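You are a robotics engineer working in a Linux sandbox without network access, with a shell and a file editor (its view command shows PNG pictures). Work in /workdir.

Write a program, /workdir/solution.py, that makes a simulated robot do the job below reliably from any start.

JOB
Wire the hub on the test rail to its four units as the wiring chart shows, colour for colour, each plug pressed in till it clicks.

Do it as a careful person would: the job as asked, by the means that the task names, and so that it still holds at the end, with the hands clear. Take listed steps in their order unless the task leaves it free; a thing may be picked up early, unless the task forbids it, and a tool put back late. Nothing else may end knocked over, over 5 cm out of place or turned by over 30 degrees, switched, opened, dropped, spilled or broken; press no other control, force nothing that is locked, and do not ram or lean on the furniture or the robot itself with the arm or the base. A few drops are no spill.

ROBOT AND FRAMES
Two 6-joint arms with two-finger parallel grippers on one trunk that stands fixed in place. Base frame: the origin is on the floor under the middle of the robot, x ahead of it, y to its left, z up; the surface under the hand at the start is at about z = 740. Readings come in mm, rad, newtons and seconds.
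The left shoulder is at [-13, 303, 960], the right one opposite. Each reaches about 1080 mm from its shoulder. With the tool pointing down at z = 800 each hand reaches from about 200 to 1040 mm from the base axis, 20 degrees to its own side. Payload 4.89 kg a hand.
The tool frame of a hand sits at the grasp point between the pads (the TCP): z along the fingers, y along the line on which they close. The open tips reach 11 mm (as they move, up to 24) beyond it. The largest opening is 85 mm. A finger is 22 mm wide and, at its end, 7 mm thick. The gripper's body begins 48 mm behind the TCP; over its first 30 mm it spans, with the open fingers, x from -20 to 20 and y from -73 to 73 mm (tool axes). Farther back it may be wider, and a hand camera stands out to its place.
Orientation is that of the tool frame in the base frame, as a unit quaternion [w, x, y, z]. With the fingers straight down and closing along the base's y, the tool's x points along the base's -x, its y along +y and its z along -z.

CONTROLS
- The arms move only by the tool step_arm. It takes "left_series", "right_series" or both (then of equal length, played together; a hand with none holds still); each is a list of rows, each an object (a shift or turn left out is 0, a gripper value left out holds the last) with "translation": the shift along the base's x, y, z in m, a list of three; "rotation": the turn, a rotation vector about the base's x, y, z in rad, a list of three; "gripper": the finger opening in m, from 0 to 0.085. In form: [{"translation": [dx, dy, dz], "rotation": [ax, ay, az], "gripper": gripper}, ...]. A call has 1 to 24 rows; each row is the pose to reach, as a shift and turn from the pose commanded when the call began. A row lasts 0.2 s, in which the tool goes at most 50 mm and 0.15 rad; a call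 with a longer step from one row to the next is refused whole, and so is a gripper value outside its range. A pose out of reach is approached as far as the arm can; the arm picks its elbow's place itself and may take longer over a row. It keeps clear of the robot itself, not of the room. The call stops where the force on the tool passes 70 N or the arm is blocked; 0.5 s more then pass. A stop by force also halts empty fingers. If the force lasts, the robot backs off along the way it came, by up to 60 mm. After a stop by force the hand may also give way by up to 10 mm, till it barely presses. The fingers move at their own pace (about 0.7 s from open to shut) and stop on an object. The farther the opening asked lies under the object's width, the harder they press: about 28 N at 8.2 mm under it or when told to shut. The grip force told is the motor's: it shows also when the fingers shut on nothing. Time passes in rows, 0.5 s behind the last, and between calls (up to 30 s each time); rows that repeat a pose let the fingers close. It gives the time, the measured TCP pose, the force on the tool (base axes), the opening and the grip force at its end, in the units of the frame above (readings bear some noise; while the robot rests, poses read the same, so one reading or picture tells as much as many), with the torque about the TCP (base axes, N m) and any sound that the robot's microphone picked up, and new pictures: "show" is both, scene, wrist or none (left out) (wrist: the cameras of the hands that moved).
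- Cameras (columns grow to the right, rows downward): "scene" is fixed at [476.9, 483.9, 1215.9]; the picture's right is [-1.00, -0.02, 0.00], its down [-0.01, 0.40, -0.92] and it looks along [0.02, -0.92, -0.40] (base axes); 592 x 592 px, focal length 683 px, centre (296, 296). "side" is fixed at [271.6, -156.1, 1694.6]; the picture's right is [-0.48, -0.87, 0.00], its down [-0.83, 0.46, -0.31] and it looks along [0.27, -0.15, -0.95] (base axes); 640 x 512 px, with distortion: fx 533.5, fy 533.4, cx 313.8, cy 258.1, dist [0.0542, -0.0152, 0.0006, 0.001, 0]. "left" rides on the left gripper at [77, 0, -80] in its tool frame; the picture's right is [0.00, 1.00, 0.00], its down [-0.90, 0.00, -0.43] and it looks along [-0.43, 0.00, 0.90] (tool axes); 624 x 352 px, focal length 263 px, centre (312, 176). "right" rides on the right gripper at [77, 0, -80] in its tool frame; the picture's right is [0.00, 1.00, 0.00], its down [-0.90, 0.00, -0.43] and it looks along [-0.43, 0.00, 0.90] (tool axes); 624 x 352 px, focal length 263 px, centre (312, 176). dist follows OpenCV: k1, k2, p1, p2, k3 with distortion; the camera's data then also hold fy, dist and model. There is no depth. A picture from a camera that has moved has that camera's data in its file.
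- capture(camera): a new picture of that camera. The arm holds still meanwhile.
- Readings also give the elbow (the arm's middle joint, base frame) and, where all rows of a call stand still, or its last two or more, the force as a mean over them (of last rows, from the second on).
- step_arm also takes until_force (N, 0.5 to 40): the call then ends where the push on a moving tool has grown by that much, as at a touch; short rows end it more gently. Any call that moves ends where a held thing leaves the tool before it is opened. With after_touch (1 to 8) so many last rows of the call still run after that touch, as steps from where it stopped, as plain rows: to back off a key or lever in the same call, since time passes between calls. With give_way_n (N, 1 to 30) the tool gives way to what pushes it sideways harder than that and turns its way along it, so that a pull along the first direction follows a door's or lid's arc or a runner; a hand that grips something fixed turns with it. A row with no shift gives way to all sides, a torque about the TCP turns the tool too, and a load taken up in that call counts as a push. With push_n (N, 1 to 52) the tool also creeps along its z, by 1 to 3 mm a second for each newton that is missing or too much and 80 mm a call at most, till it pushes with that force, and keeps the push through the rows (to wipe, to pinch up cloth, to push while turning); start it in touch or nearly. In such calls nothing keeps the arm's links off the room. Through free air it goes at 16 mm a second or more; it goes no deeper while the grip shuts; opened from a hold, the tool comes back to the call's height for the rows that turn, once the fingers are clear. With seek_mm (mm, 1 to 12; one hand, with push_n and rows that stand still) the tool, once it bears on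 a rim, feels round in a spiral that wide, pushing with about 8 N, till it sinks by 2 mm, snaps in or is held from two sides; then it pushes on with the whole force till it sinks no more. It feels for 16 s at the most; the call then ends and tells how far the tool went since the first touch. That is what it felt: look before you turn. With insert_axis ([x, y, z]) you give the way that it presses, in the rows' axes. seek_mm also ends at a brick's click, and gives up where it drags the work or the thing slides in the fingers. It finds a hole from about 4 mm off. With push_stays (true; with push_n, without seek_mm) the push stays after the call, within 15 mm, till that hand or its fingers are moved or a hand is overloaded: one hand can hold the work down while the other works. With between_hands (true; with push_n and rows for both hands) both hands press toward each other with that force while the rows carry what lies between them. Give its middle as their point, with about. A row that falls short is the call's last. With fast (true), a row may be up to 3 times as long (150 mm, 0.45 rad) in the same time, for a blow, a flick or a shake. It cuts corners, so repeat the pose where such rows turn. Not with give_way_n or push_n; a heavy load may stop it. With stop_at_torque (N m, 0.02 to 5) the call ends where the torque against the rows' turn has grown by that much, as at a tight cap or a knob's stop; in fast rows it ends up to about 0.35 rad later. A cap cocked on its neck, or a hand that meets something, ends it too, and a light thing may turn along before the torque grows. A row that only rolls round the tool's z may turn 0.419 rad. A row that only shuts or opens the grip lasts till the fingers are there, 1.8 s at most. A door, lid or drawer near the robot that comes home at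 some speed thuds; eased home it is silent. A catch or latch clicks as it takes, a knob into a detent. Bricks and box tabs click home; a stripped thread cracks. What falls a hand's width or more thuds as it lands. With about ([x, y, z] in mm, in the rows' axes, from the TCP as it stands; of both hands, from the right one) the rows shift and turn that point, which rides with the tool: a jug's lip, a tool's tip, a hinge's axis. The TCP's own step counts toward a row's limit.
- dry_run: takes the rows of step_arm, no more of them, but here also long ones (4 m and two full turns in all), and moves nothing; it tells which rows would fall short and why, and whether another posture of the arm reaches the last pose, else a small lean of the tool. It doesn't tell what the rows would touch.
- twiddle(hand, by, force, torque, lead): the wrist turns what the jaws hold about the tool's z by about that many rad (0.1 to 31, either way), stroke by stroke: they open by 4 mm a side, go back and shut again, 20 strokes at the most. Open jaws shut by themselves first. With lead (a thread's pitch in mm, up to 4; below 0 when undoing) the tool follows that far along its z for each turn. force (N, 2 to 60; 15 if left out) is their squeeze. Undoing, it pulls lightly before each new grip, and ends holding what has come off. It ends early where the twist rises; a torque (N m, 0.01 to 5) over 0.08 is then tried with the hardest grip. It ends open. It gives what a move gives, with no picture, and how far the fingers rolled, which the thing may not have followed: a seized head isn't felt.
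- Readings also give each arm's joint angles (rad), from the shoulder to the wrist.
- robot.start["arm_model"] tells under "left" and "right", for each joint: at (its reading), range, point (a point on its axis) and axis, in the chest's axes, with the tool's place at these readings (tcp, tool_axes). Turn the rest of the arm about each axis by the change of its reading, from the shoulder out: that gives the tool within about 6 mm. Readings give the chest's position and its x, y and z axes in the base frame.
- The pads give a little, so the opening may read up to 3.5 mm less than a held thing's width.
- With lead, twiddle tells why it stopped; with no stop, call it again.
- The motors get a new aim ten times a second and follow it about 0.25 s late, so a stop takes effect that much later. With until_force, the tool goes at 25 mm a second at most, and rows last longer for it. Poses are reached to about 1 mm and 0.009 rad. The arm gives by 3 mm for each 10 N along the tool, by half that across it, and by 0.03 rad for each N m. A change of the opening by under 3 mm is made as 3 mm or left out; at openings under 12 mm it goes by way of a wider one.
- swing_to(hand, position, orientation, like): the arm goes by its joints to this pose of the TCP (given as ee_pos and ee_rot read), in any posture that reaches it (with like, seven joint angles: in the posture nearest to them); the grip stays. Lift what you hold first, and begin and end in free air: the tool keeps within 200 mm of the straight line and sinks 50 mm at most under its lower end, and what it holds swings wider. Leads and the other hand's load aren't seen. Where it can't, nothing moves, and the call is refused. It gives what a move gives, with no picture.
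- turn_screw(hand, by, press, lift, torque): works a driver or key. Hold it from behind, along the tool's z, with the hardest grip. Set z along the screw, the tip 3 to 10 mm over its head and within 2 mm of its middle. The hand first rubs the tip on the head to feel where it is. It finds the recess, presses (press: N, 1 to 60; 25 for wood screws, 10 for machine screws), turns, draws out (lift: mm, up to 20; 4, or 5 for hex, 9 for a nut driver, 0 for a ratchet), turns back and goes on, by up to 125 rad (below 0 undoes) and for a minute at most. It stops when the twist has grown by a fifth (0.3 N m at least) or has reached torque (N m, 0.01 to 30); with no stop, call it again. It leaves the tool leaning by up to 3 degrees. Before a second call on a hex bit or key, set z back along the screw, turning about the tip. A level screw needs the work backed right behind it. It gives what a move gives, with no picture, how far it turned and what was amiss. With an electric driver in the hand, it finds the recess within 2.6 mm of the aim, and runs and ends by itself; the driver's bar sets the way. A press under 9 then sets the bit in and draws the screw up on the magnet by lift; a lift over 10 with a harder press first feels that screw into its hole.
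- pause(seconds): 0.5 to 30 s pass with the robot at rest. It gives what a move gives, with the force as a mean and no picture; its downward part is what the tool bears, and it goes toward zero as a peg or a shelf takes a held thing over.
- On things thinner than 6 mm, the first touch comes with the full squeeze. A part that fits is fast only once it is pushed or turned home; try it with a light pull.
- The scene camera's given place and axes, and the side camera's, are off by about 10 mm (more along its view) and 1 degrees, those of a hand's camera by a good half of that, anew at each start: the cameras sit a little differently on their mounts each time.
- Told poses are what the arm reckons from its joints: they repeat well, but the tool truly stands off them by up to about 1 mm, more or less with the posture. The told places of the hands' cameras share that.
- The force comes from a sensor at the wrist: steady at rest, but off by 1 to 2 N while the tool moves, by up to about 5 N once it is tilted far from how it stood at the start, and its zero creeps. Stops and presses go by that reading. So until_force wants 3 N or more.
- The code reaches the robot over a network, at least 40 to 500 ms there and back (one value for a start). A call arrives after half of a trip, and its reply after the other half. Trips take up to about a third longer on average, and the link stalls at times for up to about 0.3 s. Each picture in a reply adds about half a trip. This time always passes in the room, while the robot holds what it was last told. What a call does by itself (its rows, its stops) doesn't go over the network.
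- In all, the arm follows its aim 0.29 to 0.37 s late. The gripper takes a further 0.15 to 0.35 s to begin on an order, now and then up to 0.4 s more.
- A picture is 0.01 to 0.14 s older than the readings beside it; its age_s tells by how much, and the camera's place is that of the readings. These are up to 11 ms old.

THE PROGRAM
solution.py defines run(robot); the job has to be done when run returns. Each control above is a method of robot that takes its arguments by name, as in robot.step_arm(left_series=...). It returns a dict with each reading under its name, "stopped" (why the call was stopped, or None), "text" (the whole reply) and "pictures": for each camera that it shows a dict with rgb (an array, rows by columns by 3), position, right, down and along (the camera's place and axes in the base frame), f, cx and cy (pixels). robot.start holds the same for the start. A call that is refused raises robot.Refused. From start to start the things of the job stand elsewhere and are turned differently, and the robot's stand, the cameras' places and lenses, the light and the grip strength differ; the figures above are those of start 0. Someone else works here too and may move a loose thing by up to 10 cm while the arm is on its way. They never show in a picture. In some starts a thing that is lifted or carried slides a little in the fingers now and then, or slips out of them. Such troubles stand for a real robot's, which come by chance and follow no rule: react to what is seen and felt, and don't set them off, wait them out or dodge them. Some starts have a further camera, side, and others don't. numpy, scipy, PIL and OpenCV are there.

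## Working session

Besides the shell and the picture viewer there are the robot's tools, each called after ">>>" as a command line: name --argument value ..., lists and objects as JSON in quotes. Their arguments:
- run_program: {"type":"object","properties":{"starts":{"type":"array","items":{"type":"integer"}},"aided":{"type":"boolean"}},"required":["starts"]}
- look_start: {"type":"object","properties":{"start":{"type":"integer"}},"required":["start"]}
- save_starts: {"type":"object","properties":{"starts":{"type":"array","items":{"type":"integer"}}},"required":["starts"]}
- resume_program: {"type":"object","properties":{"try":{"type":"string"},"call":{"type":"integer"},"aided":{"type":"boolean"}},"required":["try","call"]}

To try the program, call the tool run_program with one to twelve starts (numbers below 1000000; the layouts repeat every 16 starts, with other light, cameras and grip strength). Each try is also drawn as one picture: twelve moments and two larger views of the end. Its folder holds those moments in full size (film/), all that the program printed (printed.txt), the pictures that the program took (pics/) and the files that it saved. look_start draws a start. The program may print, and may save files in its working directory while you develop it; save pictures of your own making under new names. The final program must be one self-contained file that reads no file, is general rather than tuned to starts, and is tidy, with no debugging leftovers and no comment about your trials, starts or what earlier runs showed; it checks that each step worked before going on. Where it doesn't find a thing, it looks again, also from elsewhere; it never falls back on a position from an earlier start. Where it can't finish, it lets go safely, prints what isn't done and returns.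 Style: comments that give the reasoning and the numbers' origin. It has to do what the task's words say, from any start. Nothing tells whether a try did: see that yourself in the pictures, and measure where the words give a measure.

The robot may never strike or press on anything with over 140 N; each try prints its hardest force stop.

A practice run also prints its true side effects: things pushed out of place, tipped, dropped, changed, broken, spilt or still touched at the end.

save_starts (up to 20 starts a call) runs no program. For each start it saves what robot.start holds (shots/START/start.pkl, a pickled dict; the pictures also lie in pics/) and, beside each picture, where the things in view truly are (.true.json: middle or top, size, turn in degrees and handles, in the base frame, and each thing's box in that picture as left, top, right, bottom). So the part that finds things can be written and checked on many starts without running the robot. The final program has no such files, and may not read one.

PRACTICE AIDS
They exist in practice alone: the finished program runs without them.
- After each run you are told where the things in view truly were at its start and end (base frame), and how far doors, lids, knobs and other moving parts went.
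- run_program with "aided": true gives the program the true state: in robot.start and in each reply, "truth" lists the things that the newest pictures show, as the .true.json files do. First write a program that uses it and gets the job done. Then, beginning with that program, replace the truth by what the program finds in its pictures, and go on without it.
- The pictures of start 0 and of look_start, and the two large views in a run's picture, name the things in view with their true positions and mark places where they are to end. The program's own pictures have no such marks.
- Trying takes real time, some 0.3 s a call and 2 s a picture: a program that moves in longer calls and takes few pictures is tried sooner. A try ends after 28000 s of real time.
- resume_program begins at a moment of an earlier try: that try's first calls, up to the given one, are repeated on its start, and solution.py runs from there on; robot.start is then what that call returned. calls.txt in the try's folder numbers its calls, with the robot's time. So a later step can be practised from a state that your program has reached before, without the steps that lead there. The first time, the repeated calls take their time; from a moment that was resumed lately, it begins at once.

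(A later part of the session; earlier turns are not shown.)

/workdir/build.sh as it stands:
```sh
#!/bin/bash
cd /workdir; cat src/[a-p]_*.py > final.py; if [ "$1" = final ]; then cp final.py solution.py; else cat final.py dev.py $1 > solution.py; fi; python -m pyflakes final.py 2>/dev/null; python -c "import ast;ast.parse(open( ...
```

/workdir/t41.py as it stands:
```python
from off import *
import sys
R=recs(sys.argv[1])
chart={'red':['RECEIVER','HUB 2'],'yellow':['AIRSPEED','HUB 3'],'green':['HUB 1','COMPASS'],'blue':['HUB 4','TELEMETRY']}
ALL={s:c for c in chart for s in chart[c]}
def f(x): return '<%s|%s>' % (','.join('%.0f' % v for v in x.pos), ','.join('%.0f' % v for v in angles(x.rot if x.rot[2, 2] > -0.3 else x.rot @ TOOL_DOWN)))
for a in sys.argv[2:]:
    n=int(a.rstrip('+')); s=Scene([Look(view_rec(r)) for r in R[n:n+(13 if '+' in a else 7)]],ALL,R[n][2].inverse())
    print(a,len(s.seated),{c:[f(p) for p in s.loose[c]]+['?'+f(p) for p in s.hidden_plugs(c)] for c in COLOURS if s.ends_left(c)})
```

```bash
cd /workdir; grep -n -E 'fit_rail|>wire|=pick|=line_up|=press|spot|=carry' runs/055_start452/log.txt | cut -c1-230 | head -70
```

```text
1:    fit_rail_and_mount [<686.6,-270.7,739.5|0,-0,0> [2.1, -2.5, -5.4] [2.7, 11.0, 1.7] 50 0.12]
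21: >wire 99  green <-182.1,-101.3,6.0|-11,-7,-1> HUB 1 G(0.1 <-186.9,-100.0,25.5|-11,-5,-1>)
23:  =pick_plug 108 <-6.9,0.0,19.1|0,-1,0>
24:  =carry 110 True
25:  =line_up 111 [<-6.8,-0.5,19.0|0,0,0> <-14.8,51.3,73.2|0,-0,0>]
26:  =press 121 CLICK -7.2:3 -6.8:4 -6.4:8 -4.8:10 -4.6:11 -0.9:8 yz [0.3, 0.2] [1.5, -1.0] w 15.20
29: >wire 132  green <-189.7,-121.8,5.0|-92,-0,0> COMPASS G(0.1 <-189.4,-114.5,24.7|-92,2,0>)
31:  =pick_plug 141 <-6.4,0.0,20.2|0,-2,0>
32:  =carry 143 True
33:  =line_up 144 [<-6.0,-0.6,20.2|0,-1,0> <-14.2,-124.6,74.3|0,1,0>]
34:  =press 154 CLICK -6.5:3 -6.1:5 -6.0:9 -4.6:9 -3.8:12 -1.0:7 yz [0.1, -0.2] [1.4, 0.8] w 14.90
41: >wire 186  red <-191.6,-10.8,5.0|28,-0,0> HUB 2 G(0.1 <-198.1,-14.2,24.7|28,2,-0>)
43:  =pick_plug 195 <-6.3,0.0,20.2|0,-2,0>
44:  =carry 197 True
45:  =line_up 198 [<-6.3,-0.5,20.1|0,-1,0> <-14.7,17.3,74.1|0,1,0>]
46:  =press 206 miss -7.1:3 -6.4:5 -6.3:10 -6.0:14 yz [0.3, -0.2] [1.4, 1.4] w 14.90
47:  =line_up 208 [<-6.2,-0.4,20.1|0,-1,0> <-14.7,17.2,73.9|0,1,0>]
48:  =press 219 CLICK -7.0:3 -6.6:5 -6.0:9 -5.9:13 -3.8:12 -3.4:14 -0.4:7 yz [0.9, 1.1] [-0.7, -1.3] w 14.90
51: >wire 230  red <-145.0,-102.3,5.0|-73,-0,0> RECEIVER G(0.1 <-147.2,-95.3,24.7|-73,2,-0>)
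53:  =pick_plug 239 <-6.4,0.0,20.2|0,-2,0>
54:  =carry 241 True
55:  =line_up 242 [<-6.1,-0.6,20.3|0,1,0> <-13.6,205.4,74.6|0,-1,0>]
56:  =press 252 CLICK -6.5:4 -6.0:6 -5.8:9 -4.4:9 -3.9:11 -0.5:9 yz [0.0, -0.1] [-0.3, 1.5] w 14.90
59: >wire 263  yellow <-178.4,137.1,5.0|-9,-0,0> AIRSPEED G(0.1 <-185.6,138.3,24.7|-9,2,0>)
61:  =pick_plug 272 <-7.0,0.0,20.0|0,-2,0>
62:  =carry 274 True
63:    spot [0.0, -1.0, -0.1]
64:  =line_up 275 [<-6.7,-0.2,20.0|0,-2,0> <-15.3,124.7,73.9|0,2,0>]
65:  =press 282 miss -7.2:5 -7.1:8 -7.0:13 yz [-0.9, 0.2] [-1.2, 1.8] w 14.90
66:    spot [0.0, -1.0, -0.3]
67:  =line_up 284 [<-6.6,-0.3,19.9|0,-2,0> <-15.2,124.8,73.8|0,2,0>]
68:  =press 291 miss -7.4:7 -7.3:10 -7.2:15 yz [-0.5, -0.1] [1.0, 1.0] w 14.90
69:    spot [0.0, -0.9, -0.6]
70:  =line_up 293 [<-6.5,-0.2,19.8|0,-2,0> <-15.2,124.8,73.5|0,2,0>]
71:  =press 300 miss -7.1:5 -6.6:8 -6.4:12 yz [0.5, -0.7] [1.5, 1.9] w 14.90
72:  =line_up 302 [<-6.5,-0.4,19.6|0,-1,0> <-15.0,125.1,73.6|0,1,0>]
73:  =press 309 miss -7.0:5 -6.5:9 -6.2:13 yz [0.6, 0.5] [1.3, 3.3] w 14.90
74:  =line_up 311 [<-6.5,-0.3,19.5|0,-2,0> <-15.0,124.9,73.5|0,2,0>]
75:  =press 318 miss -7.4:6 -7.4:9 -7.2:15 yz [-0.5, -0.3] [0.3, 0.5] w 14.90
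76:    spot None
77:  =line_up 320 [<-6.0,-0.2,19.5|0,-2,0> <-14.6,125.2,73.5|0,2,0>]
78:  =press 330 CLICK -7.8:3 -7.3:5 -6.5:8 -5.1:10 -4.6:12 -4.1:14 -0.9:8 yz [-0.4, 0.5] [1.2, -0.5] w 14.90
81: >wire 341  yellow <-125.5,242.1,5.0|71,-0,0> HUB 3 G(0.1 <-127.9,235.1,24.7|71,2,0>)
83:  =pick_plug 350 <-7.4,0.0,19.9|0,-2,0>
84:  =carry 352 True
85:  =line_up 353 [<-7.4,-0.5,19.8|0,-1,0> <-15.9,-16.6,73.8|0,1,0>]
86:  =press 363 CLICK -7.8:3 -6.9:5 -6.5:7 -5.9:10 -4.5:11 -3.9:14 -0.5:8 yz [0.6, 0.2] [-0.9, -1.6] w 15.20
89: >wire 374  blue <-179.3,35.1,5.0|-10,-0,0> TELEMETRY G(2.4 <-185.3,42.9,28.7|-10,2,-16>)
91:  =pick_plug 383 <-6.6,0.4,24.6|-0,-2,-13>
93:  =carry 384 False
97: >wire 395  blue <-179.6,33.6,5.0|-11,-0,0> TELEMETRY G(2.4 <-185.5,41.5,28.7|-10,2,-16>)
99:  =pick_plug 404 <-6.5,0.4,24.4|-0,-2,-13>
100:  =carry 407 True
101:  =line_up 408 [<-6.4,-0.1,24.3|0,-2,-13> <-15.1,-199.9,77.8|0,2,-13>]
102:  =press 419 CLICK -6.8:3 -6.4:5 -6.0:9 -5.8:11 -3.7:12 -3.1:13 0.1:8 yz [0.2, 0.3] [0.8, 0.3] w 15.50
105: >wire 430  blue <-200.5,-57.8,5.0|103,-0,0> HUB 4 G(0.1 <-198.8,-65.0,24.7|103,2,-0>)
107:  =pick_plug 439 <-7.4,0.0,20.1|0,-2,0>
108:  =carry 441 True
109:  =line_up 442 [<-7.3,-0.5,20.1|0,-2,0> <-15.9,-50.6,73.9|0,2,0>]
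110:  =press 452 CLICK -6.6:3 -6.0:6 -5.6:9 -4.3:9 -3.7:12 -0.4:8 yz [0.3, -0.1] [1.0, 0.2] w 15.20
```

```bash
cd /workdir && ./build.sh final && awk 'length>110' solution.py; diff keep/final_050.py solution.py; cp solution.py keep/final_056.py; cp -r src keep/src_056
```

```text
1215,1218c1215,1220
<         if not hand.move(backed(grip.tool, -2.5 if grip.on_bench else 0), step=0.8, until_force=4):
<             if (grip.tool.pos - hand.aim.pos) @ grip.tool.rot[:, 2] > 3:
<                 return False
<             hand.move(hand.aim.shifted(0.4 * UP))
---
>         touched = not hand.move(backed(grip.tool, -2.5 if grip.on_bench else 0), step=0.8, until_force=4)
>         if touched and (grip.tool.pos - hand.aim.pos) @ grip.tool.rot[:, 2] > 3:
>             return False
>         if touched or grip.on_bench:
>             # The tips must not scrape the bench as they shut, even after a touch too light to stop at.
>             hand.move(hand.aim.shifted((hand.pose.pos[2] - hand.aim.pos[2] + 0.4) * UP))
```

>>> run_program --starts '[496,497,498,499,500,501,502,503]' --aided false

```text
start 496: the program ran to its end; ended at 876 s after 375 calls; force stops 0; side effects: none; picture: runs/056_start496/film.png
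truly, at the start (base frame, mm): red signal lead middle [569.0, -298.0, 743.0]; red lead plug middle [663.0, -274.0, 745.0], turned -90.0 degrees; red lead plug middle [663.0, -322.0, 745.0], turned -90.0 degrees; yellow signal lead middle [551.0, -53.0, 743.0]; yellow lead plug middle [646.0, -34.0, 745.0], turned -93.0 degrees; yellow lead plug middle [644.0, -82.0, 745.0], turned -93.0 degrees; green signal lead middle [533.0, -487.0, 743.0]; green lead plug middle [616.0, -438.0, 745.0], turned -73.0 degrees; green lead plug middle [629.0, -484.0, 745.0], turned -73.0 degrees; blue signal lead middle [564.0, -174.0, 743.0]; blue lead plug middle [661.0, -174.0, 745.0], turned -105.0 degrees; blue lead plug middle [648.0, -221.0, 745.0], turned -105.0 degrees; tail servo middle [587.0, 78.0, 762.0], turned 0.0 degrees; tail servo middle [587.0, 130.0, 762.0], turned 0.0 degrees; servo arm middle [487.0, 181.0, 759.0], turned -90.0 degrees; thumb nut middle [487.0, 235.0, 764.0], turned -90.0 degrees
truly, at the end (base frame, mm): red signal lead middle [611.0, -155.0, 780.0]; red lead plug middle [678.0, -252.0, 794.0], turned -95.0 degrees; red lead plug middle [679.0, -65.0, 794.0], turned -90.0 degrees; yellow signal lead middle [606.0, -218.0, 781.0]; yellow lead plug middle [679.0, -287.0, 794.0], turned -91.0 degrees; yellow lead plug middle [679.0, -145.0, 794.0], turned -90.0 degrees; green signal lead middle [596.0, -305.0, 778.0]; green lead plug middle [679.0, -219.0, 794.0], turned -90.0 degrees; green lead plug middle [679.0, -394.0, 794.0], turned -93.0 degrees; blue signal lead middle [593.0, -397.0, 779.0]; blue lead plug middle [679.0, -321.0, 794.0], turned -89.0 degrees; blue lead plug middle [679.0, -475.0, 794.0], turned -91.0 degrees; wiring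 chart middle [845.0, -331.0, 873.0], turned -91.0 degrees; servo arm middle [487.0, 289.0, 759.0], turned -90.0 degrees; thumb nut middle [487.0, 235.0, 764.0], turned -90.0 degrees; clamp bar middle [487.0, 385.0, 746.0], turned -90.0 degrees

start 497: the program ran to its end; ended at 915 s after 395 calls; force stops 0; side effects: none; picture: runs/056_start497/film.png
truly, at the start (base frame, mm): red signal lead middle [532.0, -321.0, 743.0]; red lead plug middle [628.0, -312.0, 745.0], turned -99.0 degrees; red lead plug middle [621.0, -360.0, 745.0], turned -99.0 degrees; yellow signal lead middle [446.0, -145.0, 744.0]; yellow lead plug middle [535.0, -106.0, 745.0], turned -79.0 degrees; yellow lead plug middle [540.0, -151.0, 745.0], turned -79.0 degrees; green signal lead middle [570.0, -392.0, 743.0]; green lead plug middle [668.0, -409.0, 745.0], turned -125.0 degrees; green lead plug middle [641.0, -448.0, 745.0], turned -125.0 degrees; blue signal lead middle [523.0, -156.0, 743.0]; blue lead plug middle [620.0, -142.0, 745.0], turned -97.0 degrees; blue lead plug middle [612.0, -190.0, 745.0], turned -96.0 degrees; tail servo middle [587.0, 78.0, 762.0], turned 0.0 degrees; tail servo middle [587.0, 130.0, 762.0], turned 0.0 degrees; servo arm middle [487.0, 181.0, 759.0], turned -90.0 degrees; thumb nut middle [487.0, 235.0, 764.0], turned -90.0 degrees
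truly, at the end (base frame, mm): red signal lead middle [613.0, -157.0, 780.0]; red lead plug middle [679.0, -252.0, 794.0], turned -92.0 degrees; red lead plug middle [679.0, -65.0, 794.0], turned -89.0 degrees; yellow signal lead middle [591.0, -216.0, 779.0]; yellow lead plug middle [679.0, -145.0, 794.0], turned -89.0 degrees; yellow lead plug middle [679.0, -287.0, 794.0], turned -91.0 degrees; green signal lead middle [598.0, -313.0, 777.0]; green lead plug middle [679.0, -219.0, 794.0], turned -88.0 degrees; green lead plug middle [679.0, -395.0, 794.0], turned -90.0 degrees; blue signal lead middle [593.0, -394.0, 774.0]; blue lead plug middle [679.0, -321.0, 793.0], turned -87.0 degrees; blue lead plug middle [679.0, -474.0, 794.0], turned -92.0 degrees; wiring chart middle [855.0, -181.0, 873.0], turned -92.0 degrees; servo arm middle [487.0, 289.0, 759.0], turned -90.0 degrees; thumb nut middle [487.0, 235.0, 764.0], turned -90.0 degrees; clamp bar middle [487.0, 385.0, 746.0], turned -90.0 degrees

start 498: the program ran to its end; ended at 998 s after 381 calls; force stops 0; side effects: none; picture: runs/056_start498/film.png
truly, at the start (base frame, mm): red signal lead middle [534.0, -329.0, 743.0]; red lead plug middle [631.0, -334.0, 745.0], turned -107.0 degrees; red lead plug middle [617.0, -380.0, 745.0], turned -107.0 degrees; yellow signal lead middle [468.0, -126.0, 743.0]; yellow lead plug middle [551.0, -76.0, 745.0], turned -73.0 degrees; yellow lead plug middle [565.0, -121.0, 745.0], turned -73.0 degrees; green signal lead middle [565.0, -418.0, 743.0]; green lead plug middle [660.0, -432.0, 745.0], turned -113.0 degrees; green lead plug middle [641.0, -476.0, 745.0], turned -113.0 degrees; blue signal lead middle [572.0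, -210.0, 743.0]; blue lead plug middle [667.0, -193.0, 745.0], turned -94.0 degrees; blue lead plug middle [664.0, -240.0, 745.0], turned -94.0 degrees; tail servo middle [587.0, 78.0, 762.0], turned 0.0 degrees; tail servo middle [587.0, 130.0, 762.0], turned 0.0 degrees; servo arm middle [487.0, 181.0, 759.0], turned -90.0 degrees; thumb nut middle [487.0, 235.0, 764.0], turned -90.0 degrees
truly, at the end (base frame, mm): red signal lead middle [611.0, -157.0, 781.0]; red lead plug middle [679.0, -252.0, 794.0], turned -92.0 degrees; red lead plug middle [679.0, -65.0, 794.0], turned -89.0 degrees; yellow signal lead middle [605.0, -218.0, 784.0]; yellow lead plug middle [679.0, -287.0, 794.0], turned -91.0 degrees; yellow lead plug middle [679.0, -145.0, 794.0], turned -89.0 degrees; green signal lead middle [596.0, -307.0, 781.0]; green lead plug middle [679.0, -219.0, 794.0], turned -89.0 degrees; green lead plug middle [679.0, -395.0, 794.0], turned -91.0 degrees; blue signal lead middle [592.0, -397.0, 781.0]; blue lead plug middle [679.0, -321.0, 794.0], turned -90.0 degrees; blue lead plug middle [679.0, -475.0, 794.0], turned -91.0 degrees; wiring chart middle [851.0, -282.0, 873.0], turned -93.0 degrees; servo arm middle [487.0, 289.0, 759.0], turned -90.0 degrees; thumb nut middle [487.0, 235.0, 764.0], turned -90.0 degrees; clamp bar middle [487.0, 385.0, 746.0], turned -90.0 degrees

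start 499: the program ran to its end; ended at 874 s after 376 calls; force stops 0; side effects: none; picture: runs/056_start499/film.png
truly, at the start (base frame, mm): red signal lead middle [658.0, -272.0, 743.0]; red lead plug middle [753.0, -289.0, 745.0], turned -114.0 degrees; red lead plug middle [734.0, -333.0, 745.0], turned -114.0 degrees; yellow signal lead middle [537.0, -102.0, 743.0]; yellow lead plug middle [633.0, -108.0, 745.0], turned -108.0 degrees; yellow lead plug middle [619.0, -153.0, 745.0], turned -108.0 degrees; green signal lead middle [621.0, -431.0, 743.0]; green lead plug middle [716.0, -417.0, 745.0], turned -96.0 degrees; green lead plug middle [711.0, -465.0, 745.0], turned -96.0 degrees; blue signal lead middle [672.0, -175.0, 743.0]; blue lead plug middle [752.0, -117.0, 745.0], turned -74.0 degrees; blue lead plug middle [765.0, -163.0, 745.0], turned -74.0 degrees; tail servo middle [687.0, 78.0, 762.0], turned 0.0 degrees; servo arm middle [587.0, 181.0, 759.0], turned -90.0 degrees; tail servo middle [687.0, 130.0, 762.0], turned 0.0 degrees; thumb nut middle [587.0, 235.0, 764.0], turned -90.0 degrees
truly, at the end (base frame, mm): red signal lead middle [712.0, -157.0, 781.0]; red lead plug middle [779.0, -253.0, 794.0], turned -91.0 degrees; red lead plug middle [779.0, -65.0, 794.0], turned -90.0 degrees; yellow signal lead middle [691.0, -216.0, 780.0]; yellow lead plug middle [779.0, -145.0, 794.0], turned -90.0 degrees; yellow lead plug middle [779.0, -287.0, 794.0], turned -91.0 degrees; green signal lead middle [696.0, -307.0, 779.0]; green lead plug middle [779.0, -219.0, 794.0], turned -88.0 degrees; green lead plug middle [779.0, -395.0, 794.0], turned -91.0 degrees; blue signal lead middle [692.0, -402.0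, 778.0]; blue lead plug middle [778.0, -321.0, 794.0], turned -87.0 degrees; blue lead plug middle [779.0, -474.0, 794.0], turned -94.0 degrees; wiring chart middle [961.0, -145.0, 873.0], turned -90.0 degrees; tail servo middle [687.0, 78.0, 762.0], turned 0.0 degrees; servo arm middle [587.0, 289.0, 759.0], turned -90.0 degrees; thumb nut middle [587.0, 235.0, 764.0], turned -90.0 degrees

start 500: the program ran to its end; ended at 1090 s after 414 calls; force stops 0; side effects: none; picture: runs/056_start500/film.png
truly, at the start (base frame, mm): red signal lead middle [541.0, -344.0, 744.0]; red lead plug middle [607.0, -273.0, 745.0], turned -57.0 degrees; red lead plug middle [633.0, -314.0, 745.0], turned -57.0 degrees; yellow signal lead middle [525.0, -117.0, 743.0]; yellow lead plug middle [620.0, -99.0, 745.0], turned -94.0 degrees; yellow lead plug middle [617.0, -147.0, 745.0], turned -94.0 degrees; green signal lead middle [477.0, -363.0, 743.0]; green lead plug middle [567.0, -396.0, 745.0], turned -124.0 degrees; green lead plug middle [539.0, -437.0, 745.0], turned -126.0 degrees; blue signal lead middle [578.0, -215.0, 743.0]; blue lead plug middle [668.0, -179.0, 745.0], turned -83.0 degrees; blue lead plug middle [674.0, -227.0, 745.0], turned -83.0 degrees; tail servo middle [587.0, 78.0, 762.0], turned 0.0 degrees; tail servo middle [587.0, 130.0, 762.0], turned 0.0 degrees; servo arm middle [487.0, 181.0, 759.0], turned -90.0 degrees; thumb nut middle [487.0, 235.0, 764.0], turned -90.0 degrees
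truly, at the end (base frame, mm): red signal lead middle [610.0, -157.0, 785.0]; red lead plug middle [679.0, -253.0, 794.0], turned -91.0 degrees; red lead plug middle [679.0, -65.0, 794.0], turned -90.0 degrees; yellow signal lead middle [606.0, -217.0, 783.0]; yellow lead plug middle [679.0, -286.0, 794.0], turned -92.0 degrees; yellow lead plug middle [679.0, -145.0, 794.0], turned -90.0 degrees; green signal lead middle [598.0, -308.0, 774.0]; green lead plug middle [679.0, -219.0, 794.0], turned -87.0 degrees; green lead plug middle [679.0, -395.0, 794.0], turned -91.0 degrees; blue signal lead middle [592.0, -399.0, 779.0]; blue lead plug middle [678.0, -321.0, 794.0], turned -86.0 degrees; blue lead plug middle [679.0, -475.0, 794.0], turned -91.0 degrees; wiring chart middle [834.0, -210.0, 873.0], turned -89.0 degrees; servo arm middle [487.0, 289.0, 759.0], turned -90.0 degrees; thumb nut middle [487.0, 235.0, 764.0], turned -90.0 degrees; clamp bar middle [487.0, 385.0, 746.0], turned -90.0 degrees

start 501: the program ran to its end; ended at 1672 s after 611 calls; force stops 0; side effects: none; picture: runs/056_start501/film.png
truly, at the start (base frame, mm): red signal lead middle [554.0, -285.0, 743.0]; red lead plug middle [649.0, -272.0, 745.0], turned -99.0 degrees; red lead plug middle [645.0, -320.0, 745.0], turned -97.0 degrees; yellow signal lead middle [462.0, -86.0, 743.0]; yellow lead plug middle [557.0, -97.0, 745.0], turned -111.0 degrees; yellow lead plug middle [540.0, -142.0, 745.0], turned -111.0 degrees; green signal lead middle [485.0, -421.0, 743.0]; green lead plug middle [580.0, -408.0, 745.0], turned -96.0 degrees; green lead plug middle [575.0, -456.0, 745.0], turned -96.0 degrees; blue signal lead middle [498.0, -233.0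, 744.0]; blue lead plug middle [586.0, -189.0, 745.0], turned -77.0 degrees; blue lead plug middle [593.0, -237.0, 745.0], turned -77.0 degrees; tail servo middle [587.0, 78.0, 762.0], turned 0.0 degrees; tail servo middle [587.0, 130.0, 762.0], turned 0.0 degrees; servo arm middle [487.0, 181.0, 759.0], turned -90.0 degrees; thumb nut middle [487.0, 235.0, 764.0], turned -90.0 degrees
truly, at the end (base frame, mm): red signal lead middle [596.0, -159.0, 785.0]; red lead plug middle [679.0, -65.0, 794.0], turned -89.0 degrees; red lead plug middle [679.0, -253.0, 794.0], turned -90.0 degrees; yellow signal lead middle [607.0, -218.0, 778.0]; yellow lead plug middle [679.0, -287.0, 794.0], turned -90.0 degrees; yellow lead plug middle [679.0, -145.0, 794.0], turned -89.0 degrees; green signal lead middle [595.0, -305.0, 780.0]; green lead plug middle [679.0, -219.0, 794.0], turned -88.0 degrees; green lead plug middle [679.0, -394.0, 794.0], turned -94.0 degrees; blue signal lead middle [592.0, -396.0, 780.0]; blue lead plug middle [678.0, -321.0, 794.0], turned -89.0 degrees; blue lead plug middle [679.0, -475.0, 794.0], turned -91.0 degrees; wiring chart middle [857.0, -241.0, 873.0], turned -88.0 degrees; servo arm middle [487.0, 289.0, 759.0], turned -90.0 degrees; thumb nut middle [487.0, 235.0, 764.0], turned -90.0 degrees; clamp bar middle [487.0, 385.0, 746.0], turned -90.0 degrees

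start 502: the program ran to its end; ended at 1372 s after 576 calls; force stops 0; side effects: none; picture: runs/056_start502/film.png
truly, at the start (base frame, mm): red signal lead middle [549.0, -304.0, 744.0]; red lead plug middle [640.0, -308.0, 745.0], turned -110.0 degrees; red lead plug middle [636.0, -357.0, 745.0], turned -111.0 degrees; yellow signal lead middle [497.0, -68.0, 743.0]; yellow lead plug middle [594.0, -61.0, 745.0], turned -100.0 degrees; yellow lead plug middle [585.0, -108.0, 745.0], turned -100.0 degrees; green signal lead middle [455.0, -440.0, 743.0]; green lead plug middle [535.0, -387.0, 745.0], turned -71.0 degrees; green lead plug middle [551.0, -432.0, 745.0], turned -71.0 degrees; blue signal lead middle [532.0, -246.0, 746.0]; blue lead plug middle [623.0, -235.0, 746.0], turned -93.0 degrees; blue lead plug middle [595.0, -187.0, 749.0], turned 172.0 degrees; tail servo middle [587.0, 78.0, 762.0], turned 0.0 degrees; tail servo middle [587.0, 130.0, 762.0], turned 0.0 degrees; servo arm middle [487.0, 181.0, 759.0], turned -90.0 degrees
truly, at the end (base frame, mm): red signal lead middle [604.0, -154.0, 774.0]; red lead plug middle [679.0, -252.0, 794.0], turned -93.0 degrees; red lead plug middle [679.0, -65.0, 794.0], turned 91.0 degrees; yellow signal lead middle [605.0, -219.0, 782.0]; yellow lead plug middle [679.0, -287.0, 794.0], turned -90.0 degrees; yellow lead plug middle [679.0, -145.0, 794.0], turned -86.0 degrees; green signal lead middle [596.0, -306.0, 779.0]; green lead plug middle [679.0, -219.0, 794.0], turned -89.0 degrees; green lead plug middle [679.0, -394.0, 794.0], turned -92.0 degrees; blue signal lead middle [604.0, -401.0, 794.0]; blue lead plug middle [678.0, -322.0, 794.0], turned 95.0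 degrees; blue lead plug middle [679.0, -474.0, 794.0], turned -94.0 degrees; wiring chart middle [852.0, -311.0, 873.0], turned -93.0 degrees; servo arm middle [487.0, 289.0, 759.0], turned -90.0 degrees; thumb nut middle [487.0, 235.0, 764.0], turned -90.0 degrees; clamp bar middle [487.0, 385.0, 746.0], turned -90.0 degrees

start 503: the program ran to its end; ended at 892 s after 370 calls; force stops 0; side effects: none; picture: runs/056_start503/film.png
truly, at the start (base frame, mm): red signal lead middle [603.0, -312.0, 743.0]; red lead plug middle [699.0, -308.0, 745.0], turned -102.0 degrees; red lead plug middle [689.0, -355.0, 745.0], turned -102.0 degrees; yellow signal lead middle [618.0, -115.0, 743.0]; yellow lead plug middle [697.0, -59.0, 745.0], turned -69.0 degrees; yellow lead plug middle [714.0, -104.0, 745.0], turned -69.0 degrees; green signal lead middle [466.0, -394.0, 743.0]; green lead plug middle [561.0, -380.0, 745.0], turned -96.0 degrees; green lead plug middle [556.0, -428.0, 745.0], turned -96.0 degrees; blue signal lead middle [563.0, -208.0, 743.0]; blue lead plug middle [659.0, -190.0, 745.0], turned -94.0 degrees; blue lead plug middle [655.0, -238.0, 745.0], turned -94.0 degrees; tail servo middle [637.0, 78.0, 762.0], turned 0.0 degrees; servo arm middle [537.0, 181.0, 759.0], turned -90.0 degrees; tail servo middle [637.0, 130.0, 762.0], turned 0.0 degrees; thumb nut middle [537.0, 235.0, 764.0], turned -90.0 degrees
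truly, at the end (base frame, mm): red signal lead middle [659.0, -158.0, 786.0]; red lead plug middle [729.0, -253.0, 794.0], turned -90.0 degrees; red lead plug middle [729.0, -65.0, 794.0], turned -90.0 degrees; yellow signal lead middle [658.0, -218.0, 777.0]; yellow lead plug middle [729.0, -287.0, 794.0], turned -91.0 degrees; yellow lead plug middle [729.0, -145.0, 794.0], turned -89.0 degrees; green signal lead middle [646.0, -306.0, 782.0]; green lead plug middle [729.0, -219.0, 794.0], turned -89.0 degrees; green lead plug middle [729.0, -395.0, 794.0], turned -91.0 degrees; blue signal lead middle [642.0, -397.0, 782.0]; blue lead plug middle [729.0, -321.0, 794.0], turned -90.0 degrees; blue lead plug middle [729.0, -475.0, 794.0], turned -91.0 degrees; wiring chart middle [910.0, -215.0, 873.0], turned -88.0 degrees; servo arm middle [537.0, 289.0, 759.0], turned -90.0 degrees; thumb nut middle [537.0, 235.0, 764.0], turned -90.0 degrees; clamp bar middle [537.0, 385.0, 746.0], turned -90.0 degrees
```

>>> run_program --starts '[504,505,506,507,508,509,510,511]' --aided false

```text
start 504: the program ran to its end; ended at 863 s after 366 calls; force stops 0; side effects: none; picture: runs/057_start504/film.png
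truly, at the start (base frame, mm): red signal lead middle [494.0, -357.0, 743.0]; red lead plug middle [569.0, -295.0, 745.0], turned -65.0 degrees; red lead plug middle [590.0, -338.0, 745.0], turned -64.0 degrees; yellow signal lead middle [525.0, -40.0, 743.0]; yellow lead plug middle [622.0, -45.0, 745.0], turned -107.0 degrees; yellow lead plug middle [608.0, -91.0, 745.0], turned -107.0 degrees; green signal lead middle [442.0, -388.0, 744.0]; green lead plug middle [535.0, -407.0, 745.0], turned -117.0 degrees; green lead plug middle [517.0, -452.0, 745.0], turned -117.0 degrees; blue signal lead middle [490.0, -244.0, 743.0]; blue lead plug middle [573.0, -194.0, 745.0], turned -74.0 degrees; blue lead plug middle [587.0, -240.0, 745.0], turned -74.0 degrees; tail servo middle [587.0, 78.0, 762.0], turned 0.0 degrees; tail servo middle [587.0, 130.0, 762.0], turned 0.0 degrees; servo arm middle [487.0, 181.0, 759.0], turned -90.0 degrees; wiring chart middle [878.0, -139.0, 873.0], turned -88.0 degrees
truly, at the end (base frame, mm): red signal lead middle [612.0, -157.0, 779.0]; red lead plug middle [679.0, -252.0, 794.0], turned -91.0 degrees; red lead plug middle [679.0, -65.0, 794.0], turned -90.0 degrees; yellow signal lead middle [605.0, -218.0, 782.0]; yellow lead plug middle [679.0, -286.0, 794.0], turned -93.0 degrees; yellow lead plug middle [679.0, -146.0, 794.0], turned -87.0 degrees; green signal lead middle [597.0, -307.0, 778.0]; green lead plug middle [679.0, -219.0, 794.0], turned -89.0 degrees; green lead plug middle [679.0, -395.0, 794.0], turned -91.0 degrees; blue signal lead middle [592.0, -396.0, 779.0]; blue lead plug middle [678.0, -321.0, 794.0], turned -89.0 degrees; blue lead plug middle [679.0, -474.0, 794.0], turned -93.0 degrees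; wiring chart middle [878.0, -139.0, 873.0], turned -88.0 degrees; servo arm middle [487.0, 289.0, 759.0], turned -90.0 degrees; thumb nut middle [487.0, 235.0, 764.0], turned -90.0 degrees; clamp bar middle [487.0, 385.0, 746.0], turned -90.0 degrees

start 505: the program ran to its end; ended at 931 s after 398 calls; force stops 0; side effects: none; picture: runs/057_start505/film.png
truly, at the start (base frame, mm): red signal lead middle [653.0, -292.0, 744.0]; red lead plug middle [749.0, -315.0, 745.0], turned -117.0 degrees; red lead plug middle [723.0, -356.0, 745.0], turned -115.0 degrees; yellow signal lead middle [532.0, -157.0, 743.0]; yellow lead plug middle [616.0, -109.0, 745.0], turned -74.0 degrees; yellow lead plug middle [629.0, -155.0, 745.0], turned -74.0 degrees; green signal lead middle [657.0, -547.0, 743.0]; green lead plug middle [724.0, -479.0, 745.0], turned -59.0 degrees; green lead plug middle [749.0, -520.0, 745.0], turned -59.0 degrees; blue signal lead middle [683.0, -264.0, 743.0]; blue lead plug middle [743.0, -188.0, 745.0], turned -53.0 degrees; blue lead plug middle [771.0, -227.0, 745.0], turned -52.0 degrees; tail servo middle [687.0, 78.0, 762.0], turned 0.0 degrees; servo arm middle [587.0, 181.0, 759.0], turned -90.0 degrees; tail servo middle [687.0, 130.0, 762.0], turned 0.0 degrees; thumb nut middle [587.0, 235.0, 764.0], turned -90.0 degrees
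truly, at the end (base frame, mm): red signal lead middle [709.0, -158.0, 785.0]; red lead plug middle [779.0, -252.0, 794.0], turned -90.0 degrees; red lead plug middle [779.0, -65.0, 794.0], turned -90.0 degrees; yellow signal lead middle [692.0, -215.0, 778.0]; yellow lead plug middle [779.0, -145.0, 794.0], turned -90.0 degrees; yellow lead plug middle [779.0, -286.0, 794.0], turned -92.0 degrees; green signal lead middle [697.0, -308.0, 775.0]; green lead plug middle [779.0, -219.0, 794.0], turned -87.0 degrees; green lead plug middle [779.0, -395.0, 794.0], turned -91.0 degrees; blue signal lead middle [693.0, -397.0, 777.0]; blue lead plug middle [779.0, -321.0, 794.0], turned -90.0 degrees; blue lead plug middle [779.0, -475.0, 794.0], turned -90.0 degrees; wiring chart middle [968.0, -169.0, 873.0], turned -92.0 degrees; tail servo middle [687.0, 78.0, 762.0], turned 0.0 degrees; servo arm middle [587.0, 289.0, 759.0], turned -90.0 degrees; thumb nut middle [587.0, 235.0, 764.0], turned -90.0 degrees

start 506: the program ran to its end; ended at 864 s after 370 calls; force stops 0; side effects: none; picture: runs/057_start506/film.png
truly, at the start (base frame, mm): red signal lead middle [574.0, -414.0, 743.0]; red lead plug middle [666.0, -384.0, 745.0], turned -87.0 degrees; red lead plug middle [669.0, -432.0, 745.0], turned -87.0 degrees; yellow signal lead middle [544.0, -142.0, 743.0]; yellow lead plug middle [626.0, -91.0, 745.0], turned -72.0 degrees; yellow lead plug middle [640.0, -137.0, 745.0], turned -72.0 degrees; green signal lead middle [557.0, -330.0, 743.0]; green lead plug middle [644.0, -289.0, 745.0], turned -79.0 degrees; green lead plug middle [653.0, -336.0, 745.0], turned -79.0 degrees; blue signal lead middle [491.0, -272.0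, 743.0]; blue lead plug middle [577.0, -226.0, 745.0], turned -76.0 degrees; blue lead plug middle [588.0, -273.0, 745.0], turned -76.0 degrees; tail servo middle [587.0, 78.0, 762.0], turned 0.0 degrees; tail servo middle [587.0, 130.0, 762.0], turned 0.0 degrees; servo arm middle [487.0, 181.0, 759.0], turned -90.0 degrees; thumb nut middle [487.0, 235.0, 764.0], turned -90.0 degrees
truly, at the end (base frame, mm): red signal lead middle [611.0, -157.0, 780.0]; red lead plug middle [679.0, -253.0, 794.0], turned -91.0 degrees; red lead plug middle [679.0, -65.0, 794.0], turned -89.0 degrees; yellow signal lead middle [607.0, -218.0, 779.0]; yellow lead plug middle [679.0, -287.0, 794.0], turned -90.0 degrees; yellow lead plug middle [679.0, -145.0, 794.0], turned -88.0 degrees; green signal lead middle [596.0, -307.0, 782.0]; green lead plug middle [679.0, -219.0, 794.0], turned -89.0 degrees; green lead plug middle [679.0, -394.0, 794.0], turned -91.0 degrees; blue signal lead middle [592.0, -397.0, 781.0]; blue lead plug middle [679.0, -321.0, 794.0], turned -89.0 degrees; blue lead plug middle [679.0, -474.0, 794.0], turned -91.0 degrees; wiring chart middle [866.0, -266.0, 873.0], turned -95.0 degrees; servo arm middle [487.0, 289.0, 759.0], turned -90.0 degrees; thumb nut middle [487.0, 235.0, 764.0], turned -90.0 degrees; clamp bar middle [487.0, 385.0, 746.0], turned -90.0 degrees

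start 507: the program ran to its end; ended at 920 s after 390 calls; force stops 0; side effects: none; picture: runs/057_start507/film.png
truly, at the start (base frame, mm): red signal lead middle [579.0, -243.0, 743.0]; red lead plug middle [670.0, -212.0, 745.0], turned -86.0 degrees; red lead plug middle [674.0, -260.0, 745.0], turned -86.0 degrees; yellow signal lead middle [428.0, -187.0, 743.0]; yellow lead plug middle [519.0, -156.0, 745.0], turned -85.0 degrees; yellow lead plug middle [523.0, -204.0, 745.0], turned -85.0 degrees; green signal lead middle [485.0, -426.0, 743.0]; green lead plug middle [579.0, -409.0, 745.0], turned -94.0 degrees; green lead plug middle [576.0, -457.0, 745.0], turned -94.0 degrees; blue signal lead middle [544.0, -326.0, 743.0]; blue lead plug middle [635.0, -293.0, 745.0], turned -85.0 degrees; blue lead plug middle [640.0, -341.0, 745.0], turned -85.0 degrees; tail servo middle [587.0, 78.0, 762.0], turned 0.0 degrees; tail servo middle [587.0, 130.0, 762.0], turned 0.0 degrees; servo arm middle [487.0, 181.0, 759.0], turned -90.0 degrees; thumb nut middle [487.0, 235.0, 764.0], turned -90.0 degrees
truly, at the end (base frame, mm): red signal lead middle [596.0, -161.0, 781.0]; red lead plug middle [679.0, -65.0, 794.0], turned -87.0 degrees; red lead plug middle [679.0, -252.0, 794.0], turned -91.0 degrees; yellow signal lead middle [591.0, -216.0, 781.0]; yellow lead plug middle [679.0, -145.0, 794.0], turned -90.0 degrees; yellow lead plug middle [679.0, -287.0, 794.0], turned -91.0 degrees; green signal lead middle [596.0, -306.0, 780.0]; green lead plug middle [679.0, -219.0, 794.0], turned -89.0 degrees; green lead plug middle [679.0, -394.0, 794.0], turned -92.0 degrees; blue signal lead middle [593.0, -397.0, 778.0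]; blue lead plug middle [679.0, -321.0, 794.0], turned -90.0 degrees; blue lead plug middle [679.0, -475.0, 794.0], turned -91.0 degrees; wiring chart middle [862.0, -242.0, 873.0], turned -95.0 degrees; servo arm middle [487.0, 289.0, 759.0], turned -90.0 degrees; thumb nut middle [487.0, 235.0, 764.0], turned -90.0 degrees; clamp bar middle [487.0, 385.0, 746.0], turned -90.0 degrees

start 508: the program ran to its end; ended at 854 s after 367 calls; force stops 0; side effects: none; picture: runs/057_start508/film.png
truly, at the start (base frame, mm): red signal lead middle [556.0, -302.0, 743.0]; red lead plug middle [652.0, -296.0, 745.0], turned -100.0 degrees; red lead plug middle [643.0, -343.0, 745.0], turned -100.0 degrees; yellow signal lead middle [488.0, -135.0, 743.0]; yellow lead plug middle [572.0, -81.0, 745.0], turned -66.0 degrees; yellow lead plug middle [574.0, -114.0, 745.0], turned -60.0 degrees; green signal lead middle [640.0, -368.0, 743.0]; green lead plug middle [715.0, -308.0, 745.0], turned -103.0 degrees; green lead plug middle [704.0, -355.0, 745.0], turned -103.0 degrees; blue signal lead middle [533.0, -228.0, 743.0]; blue lead plug middle [623.0, -203.0, 745.0], turned -90.0 degrees; blue lead plug middle [630.0, -249.0, 745.0], turned -90.0 degrees; tail servo middle [637.0, 78.0, 762.0], turned 0.0 degrees; servo arm middle [537.0, 181.0, 759.0], turned -90.0 degrees; tail servo middle [637.0, 130.0, 762.0], turned 0.0 degrees; thumb nut middle [537.0, 235.0, 764.0], turned -90.0 degrees
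truly, at the end (base frame, mm): red signal lead middle [663.0, -157.0, 779.0]; red lead plug middle [729.0, -253.0, 794.0], turned -91.0 degrees; red lead plug middle [729.0, -65.0, 794.0], turned -89.0 degrees; yellow signal lead middle [654.0, -218.0, 785.0]; yellow lead plug middle [728.0, -286.0, 795.0], turned -93.0 degrees; yellow lead plug middle [728.0, -146.0, 794.0], turned -86.0 degrees; green signal lead middle [656.0, -319.0, 777.0]; green lead plug middle [728.0, -219.0, 795.0], turned -91.0 degrees; green lead plug middle [728.0, -394.0, 794.0], turned -95.0 degrees; blue signal lead middle [643.0, -397.0, 779.0]; blue lead plug middle [729.0, -321.0, 794.0], turned -90.0 degrees; blue lead plug middle [729.0, -475.0, 794.0], turned -91.0 degrees; wiring chart middle [881.0, -181.0, 873.0], turned -90.0 degrees; servo arm middle [537.0, 289.0, 759.0], turned -90.0 degrees; thumb nut middle [537.0, 235.0, 764.0], turned -90.0 degrees; clamp bar middle [537.0, 385.0, 746.0], turned -90.0 degrees

start 509: the program ran to its end; ended at 838 s after 370 calls; force stops 0; side effects: none; picture: runs/057_start509/film.png
truly, at the start (base frame, mm): red signal lead middle [563.0, -316.0, 743.0]; red lead plug middle [659.0, -306.0, 745.0], turned -99.0 degrees; red lead plug middle [652.0, -354.0, 745.0], turned -99.0 degrees; yellow signal lead middle [446.0, -135.0, 743.0]; yellow lead plug middle [547.0, -94.0, 745.0], turned -79.0 degrees; yellow lead plug middle [528.0, -194.0, 745.0], turned -109.0 degrees; green signal lead middle [576.0, -435.0, 743.0]; green lead plug middle [672.0, -431.0, 745.0], turned -101.0 degrees; green lead plug middle [663.0, -478.0, 745.0], turned -101.0 degrees; blue signal lead middle [475.0,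 -226.0, 743.0]; blue lead plug middle [568.0, -222.0, 745.0], turned -100.0 degrees; blue lead plug middle [567.0, -262.0, 745.0], turned -101.0 degrees; tail servo middle [587.0, 78.0, 762.0], turned 0.0 degrees; tail servo middle [587.0, 130.0, 762.0], turned 0.0 degrees; servo arm middle [487.0, 181.0, 759.0], turned -90.0 degrees; thumb nut middle [487.0, 235.0, 764.0], turned -90.0 degrees
truly, at the end (base frame, mm): red signal lead middle [612.0, -158.0, 780.0]; red lead plug middle [679.0, -253.0, 794.0], turned -90.0 degrees; red lead plug middle [679.0, -65.0, 794.0], turned -90.0 degrees; yellow signal lead middle [591.0, -216.0, 778.0]; yellow lead plug middle [679.0, -145.0, 794.0], turned -90.0 degrees; yellow lead plug middle [678.0, -286.0, 794.0], turned -93.0 degrees; green signal lead middle [597.0, -306.0, 778.0]; green lead plug middle [679.0, -219.0, 794.0], turned -89.0 degrees; green lead plug middle [679.0, -395.0, 794.0], turned -91.0 degrees; blue signal lead middle [593.0, -397.0, 779.0]; blue lead plug middle [679.0, -321.0, 794.0], turned -89.0 degrees; blue lead plug middle [679.0, -474.0, 794.0], turned -91.0 degrees; wiring chart middle [868.0, -279.0, 873.0], turned -93.0 degrees; servo arm middle [487.0, 289.0, 759.0], turned -90.0 degrees; thumb nut middle [487.0, 235.0, 764.0], turned -90.0 degrees; clamp bar middle [487.0, 385.0, 746.0], turned -90.0 degrees

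start 510: the program ran to its end; ended at 2050 s after 846 calls; force stops 0; side effects: none; picture: runs/057_start510/film.png
truly, at the start (base frame, mm): red signal lead middle [512.0, -332.0, 744.0]; red lead plug middle [604.0, -338.0, 745.0], turned -110.0 degrees; red lead plug middle [599.0, -381.0, 745.0], turned -107.0 degrees; yellow signal lead middle [474.0, -35.0, 743.0]; yellow lead plug middle [566.0, -65.0, 745.0], turned -122.0 degrees; yellow lead plug middle [540.0, -106.0, 745.0], turned -122.0 degrees; green signal lead middle [424.0, -390.0, 743.0]; green lead plug middle [511.0, -413.0, 745.0], turned -117.0 degrees; green lead plug middle [509.0, -433.0, 745.0], turned -107.0 degrees; blue signal lead middle [521.0, -255.0, 745.0]; blue lead plug middle [600.0, -197.0, 745.0], turned -68.0 degrees; blue lead plug middle [614.0, -243.0, 745.0], turned -67.0 degrees; tail servo middle [587.0, 78.0, 762.0], turned 0.0 degrees; tail servo middle [587.0, 130.0, 762.0], turned 0.0 degrees; servo arm middle [487.0, 181.0, 759.0], turned -90.0 degrees
truly, at the end (base frame, mm): red signal lead middle [598.0, -159.0, 781.0]; red lead plug middle [679.0, -65.0, 794.0], turned -89.0 degrees; red lead plug middle [679.0, -253.0, 794.0], turned -90.0 degrees; yellow signal lead middle [609.0, -218.0, 774.0]; yellow lead plug middle [679.0, -286.0, 794.0], turned -91.0 degrees; yellow lead plug middle [679.0, -145.0, 794.0], turned -89.0 degrees; green signal lead middle [597.0, -303.0, 780.0]; green lead plug middle [678.0, -219.0, 794.0], turned -89.0 degrees; green lead plug middle [679.0, -395.0, 794.0], turned -90.0 degrees; blue signal lead middle [631.0, -411.0, 780.0]; blue lead plug middle [679.0, -321.0, 794.0], turned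 -88.0 degrees; blue lead plug middle [679.0, -475.0, 794.0], turned 90.0 degrees; servo arm middle [487.0, 289.0, 759.0], turned -90.0 degrees; thumb nut middle [487.0, 235.0, 764.0], turned -90.0 degrees; clamp bar middle [487.0, 385.0, 746.0], turned -90.0 degrees; peg strip middle [487.0, 235.0, 749.0], turned -90.0 degrees

start 511: the program ran to its end; ended at 1023 s after 408 calls; force stops 0; side effects: none; picture: runs/057_start511/film.png
truly, at the start (base frame, mm): red signal lead middle [474.0, -338.0, 743.0]; red lead plug middle [548.0, -275.0, 745.0], turned -64.0 degrees; red lead plug middle [569.0, -318.0, 745.0], turned -64.0 degrees; yellow signal lead middle [548.0, -122.0, 743.0]; yellow lead plug middle [640.0, -91.0, 745.0], turned -85.0 degrees; yellow lead plug middle [644.0, -139.0, 745.0], turned -85.0 degrees; green signal lead middle [556.0, -347.0, 743.0]; green lead plug middle [647.0, -312.0, 745.0], turned -120.0 degrees; green lead plug middle [623.0, -353.0, 745.0], turned -120.0 degrees; blue signal lead middle [578.0, -202.0, 743.0]; blue lead plug middle [675.0, -206.0, 745.0], turned -107.0 degrees; blue lead plug middle [661.0, -252.0, 745.0], turned -107.0 degrees; tail servo middle [587.0, 78.0, 762.0], turned 0.0 degrees; tail servo middle [587.0, 130.0, 762.0], turned 0.0 degrees; servo arm middle [487.0, 181.0, 759.0], turned -90.0 degrees
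truly, at the end (base frame, mm): red signal lead middle [609.0, -157.0, 781.0]; red lead plug middle [679.0, -253.0, 794.0], turned -91.0 degrees; red lead plug middle [679.0, -65.0, 794.0], turned -90.0 degrees; yellow signal lead middle [606.0, -218.0, 781.0]; yellow lead plug middle [679.0, -287.0, 794.0], turned -90.0 degrees; yellow lead plug middle [679.0, -145.0, 794.0], turned -89.0 degrees; green signal lead middle [606.0, -321.0, 774.0]; green lead plug middle [679.0, -219.0, 794.0], turned -89.0 degrees; green lead plug middle [679.0, -395.0, 794.0], turned -91.0 degrees; blue signal lead middle [593.0, -396.0, 776.0]; blue lead plug middle [679.0, -321.0, 794.0], turned -89.0 degrees; blue lead plug middle [678.0, -474.0, 794.0], turned -93.0 degrees; wiring chart middle [859.0, -286.0, 873.0], turned -87.0 degrees; servo arm middle [487.0, 289.0, 759.0], turned -90.0 degrees; thumb nut middle [487.0, 235.0, 764.0], turned -90.0 degrees; clamp bar middle [487.0, 385.0, 746.0], turned -90.0 degrees
```

```bash
cd /workdir; python mkrec.py 056_start501 | tail -1 | cut -c1-1500; timeout 500 python t41.py 056_start501 $(cut -d' ' -f1 runs/056_start501/surveys.txt) 2>&1 | tail -26 | tr -d "'" | cut -c1-260
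```

```text
 | 8 | 15 | 22 | 29 | 36 (-182,140,23) (-33,126,49) | 45+ (-119,234,23) (-33,-16,50) | 60 (-189,-101,23) (-33,51,50) (-34,51,51) | 70+ (-196,-86,23) (-34,-125,50) | 85 | 92 | 99 (-182,-85,23) | 107 (-180,-85,23) | 115 | 122 | 129 | 136 | 143 | 150 | 157 (-168,122,27) (-33,-205,54) | 166+ | 179 | 186 (-169,-101,23) (-33,-50,50) | 195 (-204,21,23) (-34,206,50) | 204 (-206,73,24) (-33,17,50) | 213
8 0 {red: [<-42,-50,5|-7,-0,0>, <-39,-1,5|-8,-0,0>], yellow: [<-147,128,5|-21,-0,0>, <-129,173,5|-21,-0,0>], green: [<-112,-185,5|-6,-0,0>, <-107,-138,5|-6,-0,0>], blue: [<-100,82,5|13,-0,0>, <-94,33,5|12,-0,0>]}
15 0 {red: [<-42,-50,5|-7,-0,0>, <-39,-2,5|-8,-0,0>], yellow: [<-147,128,5|-21,-0,0>, <-129,173,5|-21,-0,0>], green: [<-112,-186,5|-6,-0,0>, <-107,-138,5|-6,-0,0>], blue: [<-179,97,5|-8,-0,0>, <-178,35,5|-10,-0,0>]}
22 0 {red: [<-39,-1,5|-9,-0,0>, <-42,-50,5|-7,-0,0>], yellow: [<-177,190,5|-9,-0,0>, <-175,138,5|-11,-0,0>], green: [<-112,-186,5|-6,-0,0>, <-107,-138,5|-6,-0,0>], blue: [<-178,35,5|-10,-0,0>, <-179,97,5|-8,-0,0>]}
29 0 {red: [<-175,-26,5|-2,-0,0>, <-179,19,5|-3,-0,0>], yellow: [<-177,190,5|-9,-0,0>, <-175,138,5|-10,-0,0>], green: [<-112,-185,5|-6,-0,0>, <-107,-138,5|-6,-0,0>], blue: [<-193,35,5|-11,-0,0>, <-179,97,5|-7,-0,0>]}
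36 0 {red: [<-174,-26,5|-2,-0,0>, <-179,19,5|-3,-0,0>], yellow: [<-177,190,5|-9,-0,0>, <-175,138,5|-10,-0,0>], green: [<-183,-103,5|-13,-0,0>, <-180,-160,5|-16,-0,0>], blue: [<-179,97,5|-7,-0,0>, <-193,35,5|-11,-0,0>]}
45+ 1 {red: [<-175,-26,5|-2,-0,0>, <-178,19,5|-3,-0,0>], yellow: [<-116,240,5|68,-0,0>], green: [<-180,-160,5|-16,-0,0>, <-183,-103,5|-13,-0,0>], blue: [<-193,35,5|-11,-0,0>, <-179,97,5|-6,-0,0>]}
60 2 {red: [<-174,-26,5|-2,-0,0>, <-179,19,5|-3,-0,0>], green: [<-183,-103,5|-13,-0,0>, <-180,-160,5|-15,-0,0>], blue: [<-179,97,5|-7,-0,0>, <-192,35,5|-11,-0,0>]}
70+ 3 {red: [<-175,-26,5|-2,-6,-2>, <-178,19,5|-3,-0,0>], green: [<-196,-94,5|-96,-0,0>], blue: [<-179,97,5|-7,-0,0>, <-193,35,5|-11,-0,0>]}
85 4 {red: [<-174,-26,5|-2,-0,0>, <-178,19,5|-3,-0,0>], blue: [<-179,97,5|-6,-0,0>, <-192,35,5|-10,-0,0>]}
92 4 {red: [<-205,-106,5|-25,-0,0>, <-200,-89,5|-41,-0,0>], blue: [<-210,-65,5|-29,-0,0>, <-189,86,5|22,-0,0>]}
99 4 {red: [<-177,-141,5|-27,-0,0>, <-176,-89,5|-34,-0,0>], blue: [<-193,-65,5|-22,-0,0>, <-189,86,5|22,-0,0>]}
107 4 {red: [<-179,-140,5|-26,-0,0>, <-173,-90,5|-30,-0,0>], blue: [<-192,-65,5|-23,-0,0>, <-189,86,5|21,-0,0>]}
115 4 {red: [<-179,-140,5|-26,-0,0>, <-171,-90,5|-29,-0,0>], blue: [<-192,-64,5|-25,-0,0>, <-189,86,5|22,-0,0>]}
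122 4 {red: [<-135,-124,5|-11,-0,0>, <-142,-96,5|-22,-0,0>], blue: [<-192,-65,5|-25,-0,0>, <-189,86,5|22,-0,0>]}
129 4 {red: [<-222,68,6|-55,-6,-4>, <-224,44,5|-44,-0,0>], blue: [<-217,117,5|26,-0,0>, <-211,100,5|40,-0,0>]}
136 4 {red: [<-174,120,6|-35,-8,-5>, <-181,105,5|-27,-0,0>], blue: [<-189,156,5|17,-0,0>, <-168,147,5|34,-0,0>]}
143 4 {red: [<-182,105,5|-27,-0,0>, <-174,120,6|-35,-6,-4>], blue: [<-189,156,5|17,-0,0>, <-168,147,5|34,-0,0>]}
150 4 {red: [<-155,182,7|-38,-6,-2>, <-164,167,5|-28,-5,1>], blue: [<-147,207,5|28,-0,0>, <-167,214,5|14,-0,0>]}
157 4 {red: [<-163,90,6|-40,-5,-4>, <-168,73,5|-27,-0,0>], blue: [<-188,188,5|46,-0,0>, <-158,122,5|44,-0,0>]}
166+ 5 {red: [<-93,-238,20|-76,-2,-4>], blue: [<-200,-45,5|105,-0,0>]}
179 5 {red: [<-198,15,5|-40,-0,0>, <-220,-34,5|-43,-0,0>], blue: [<-133,-45,5|74,-0,0>]}
186 5 {red: [<-220,-34,5|-43,-0,0>, <-198,15,5|-40,-0,0>], blue: [<-168,-94,5|81,-0,0>]}
195 6 {red: [<-198,15,5|-40,-0,0>, <-220,-34,5|-43,-0,0>]}
204 7 {red: [<-209,66,5|-109,-0,0>]}
213 8 {}
```

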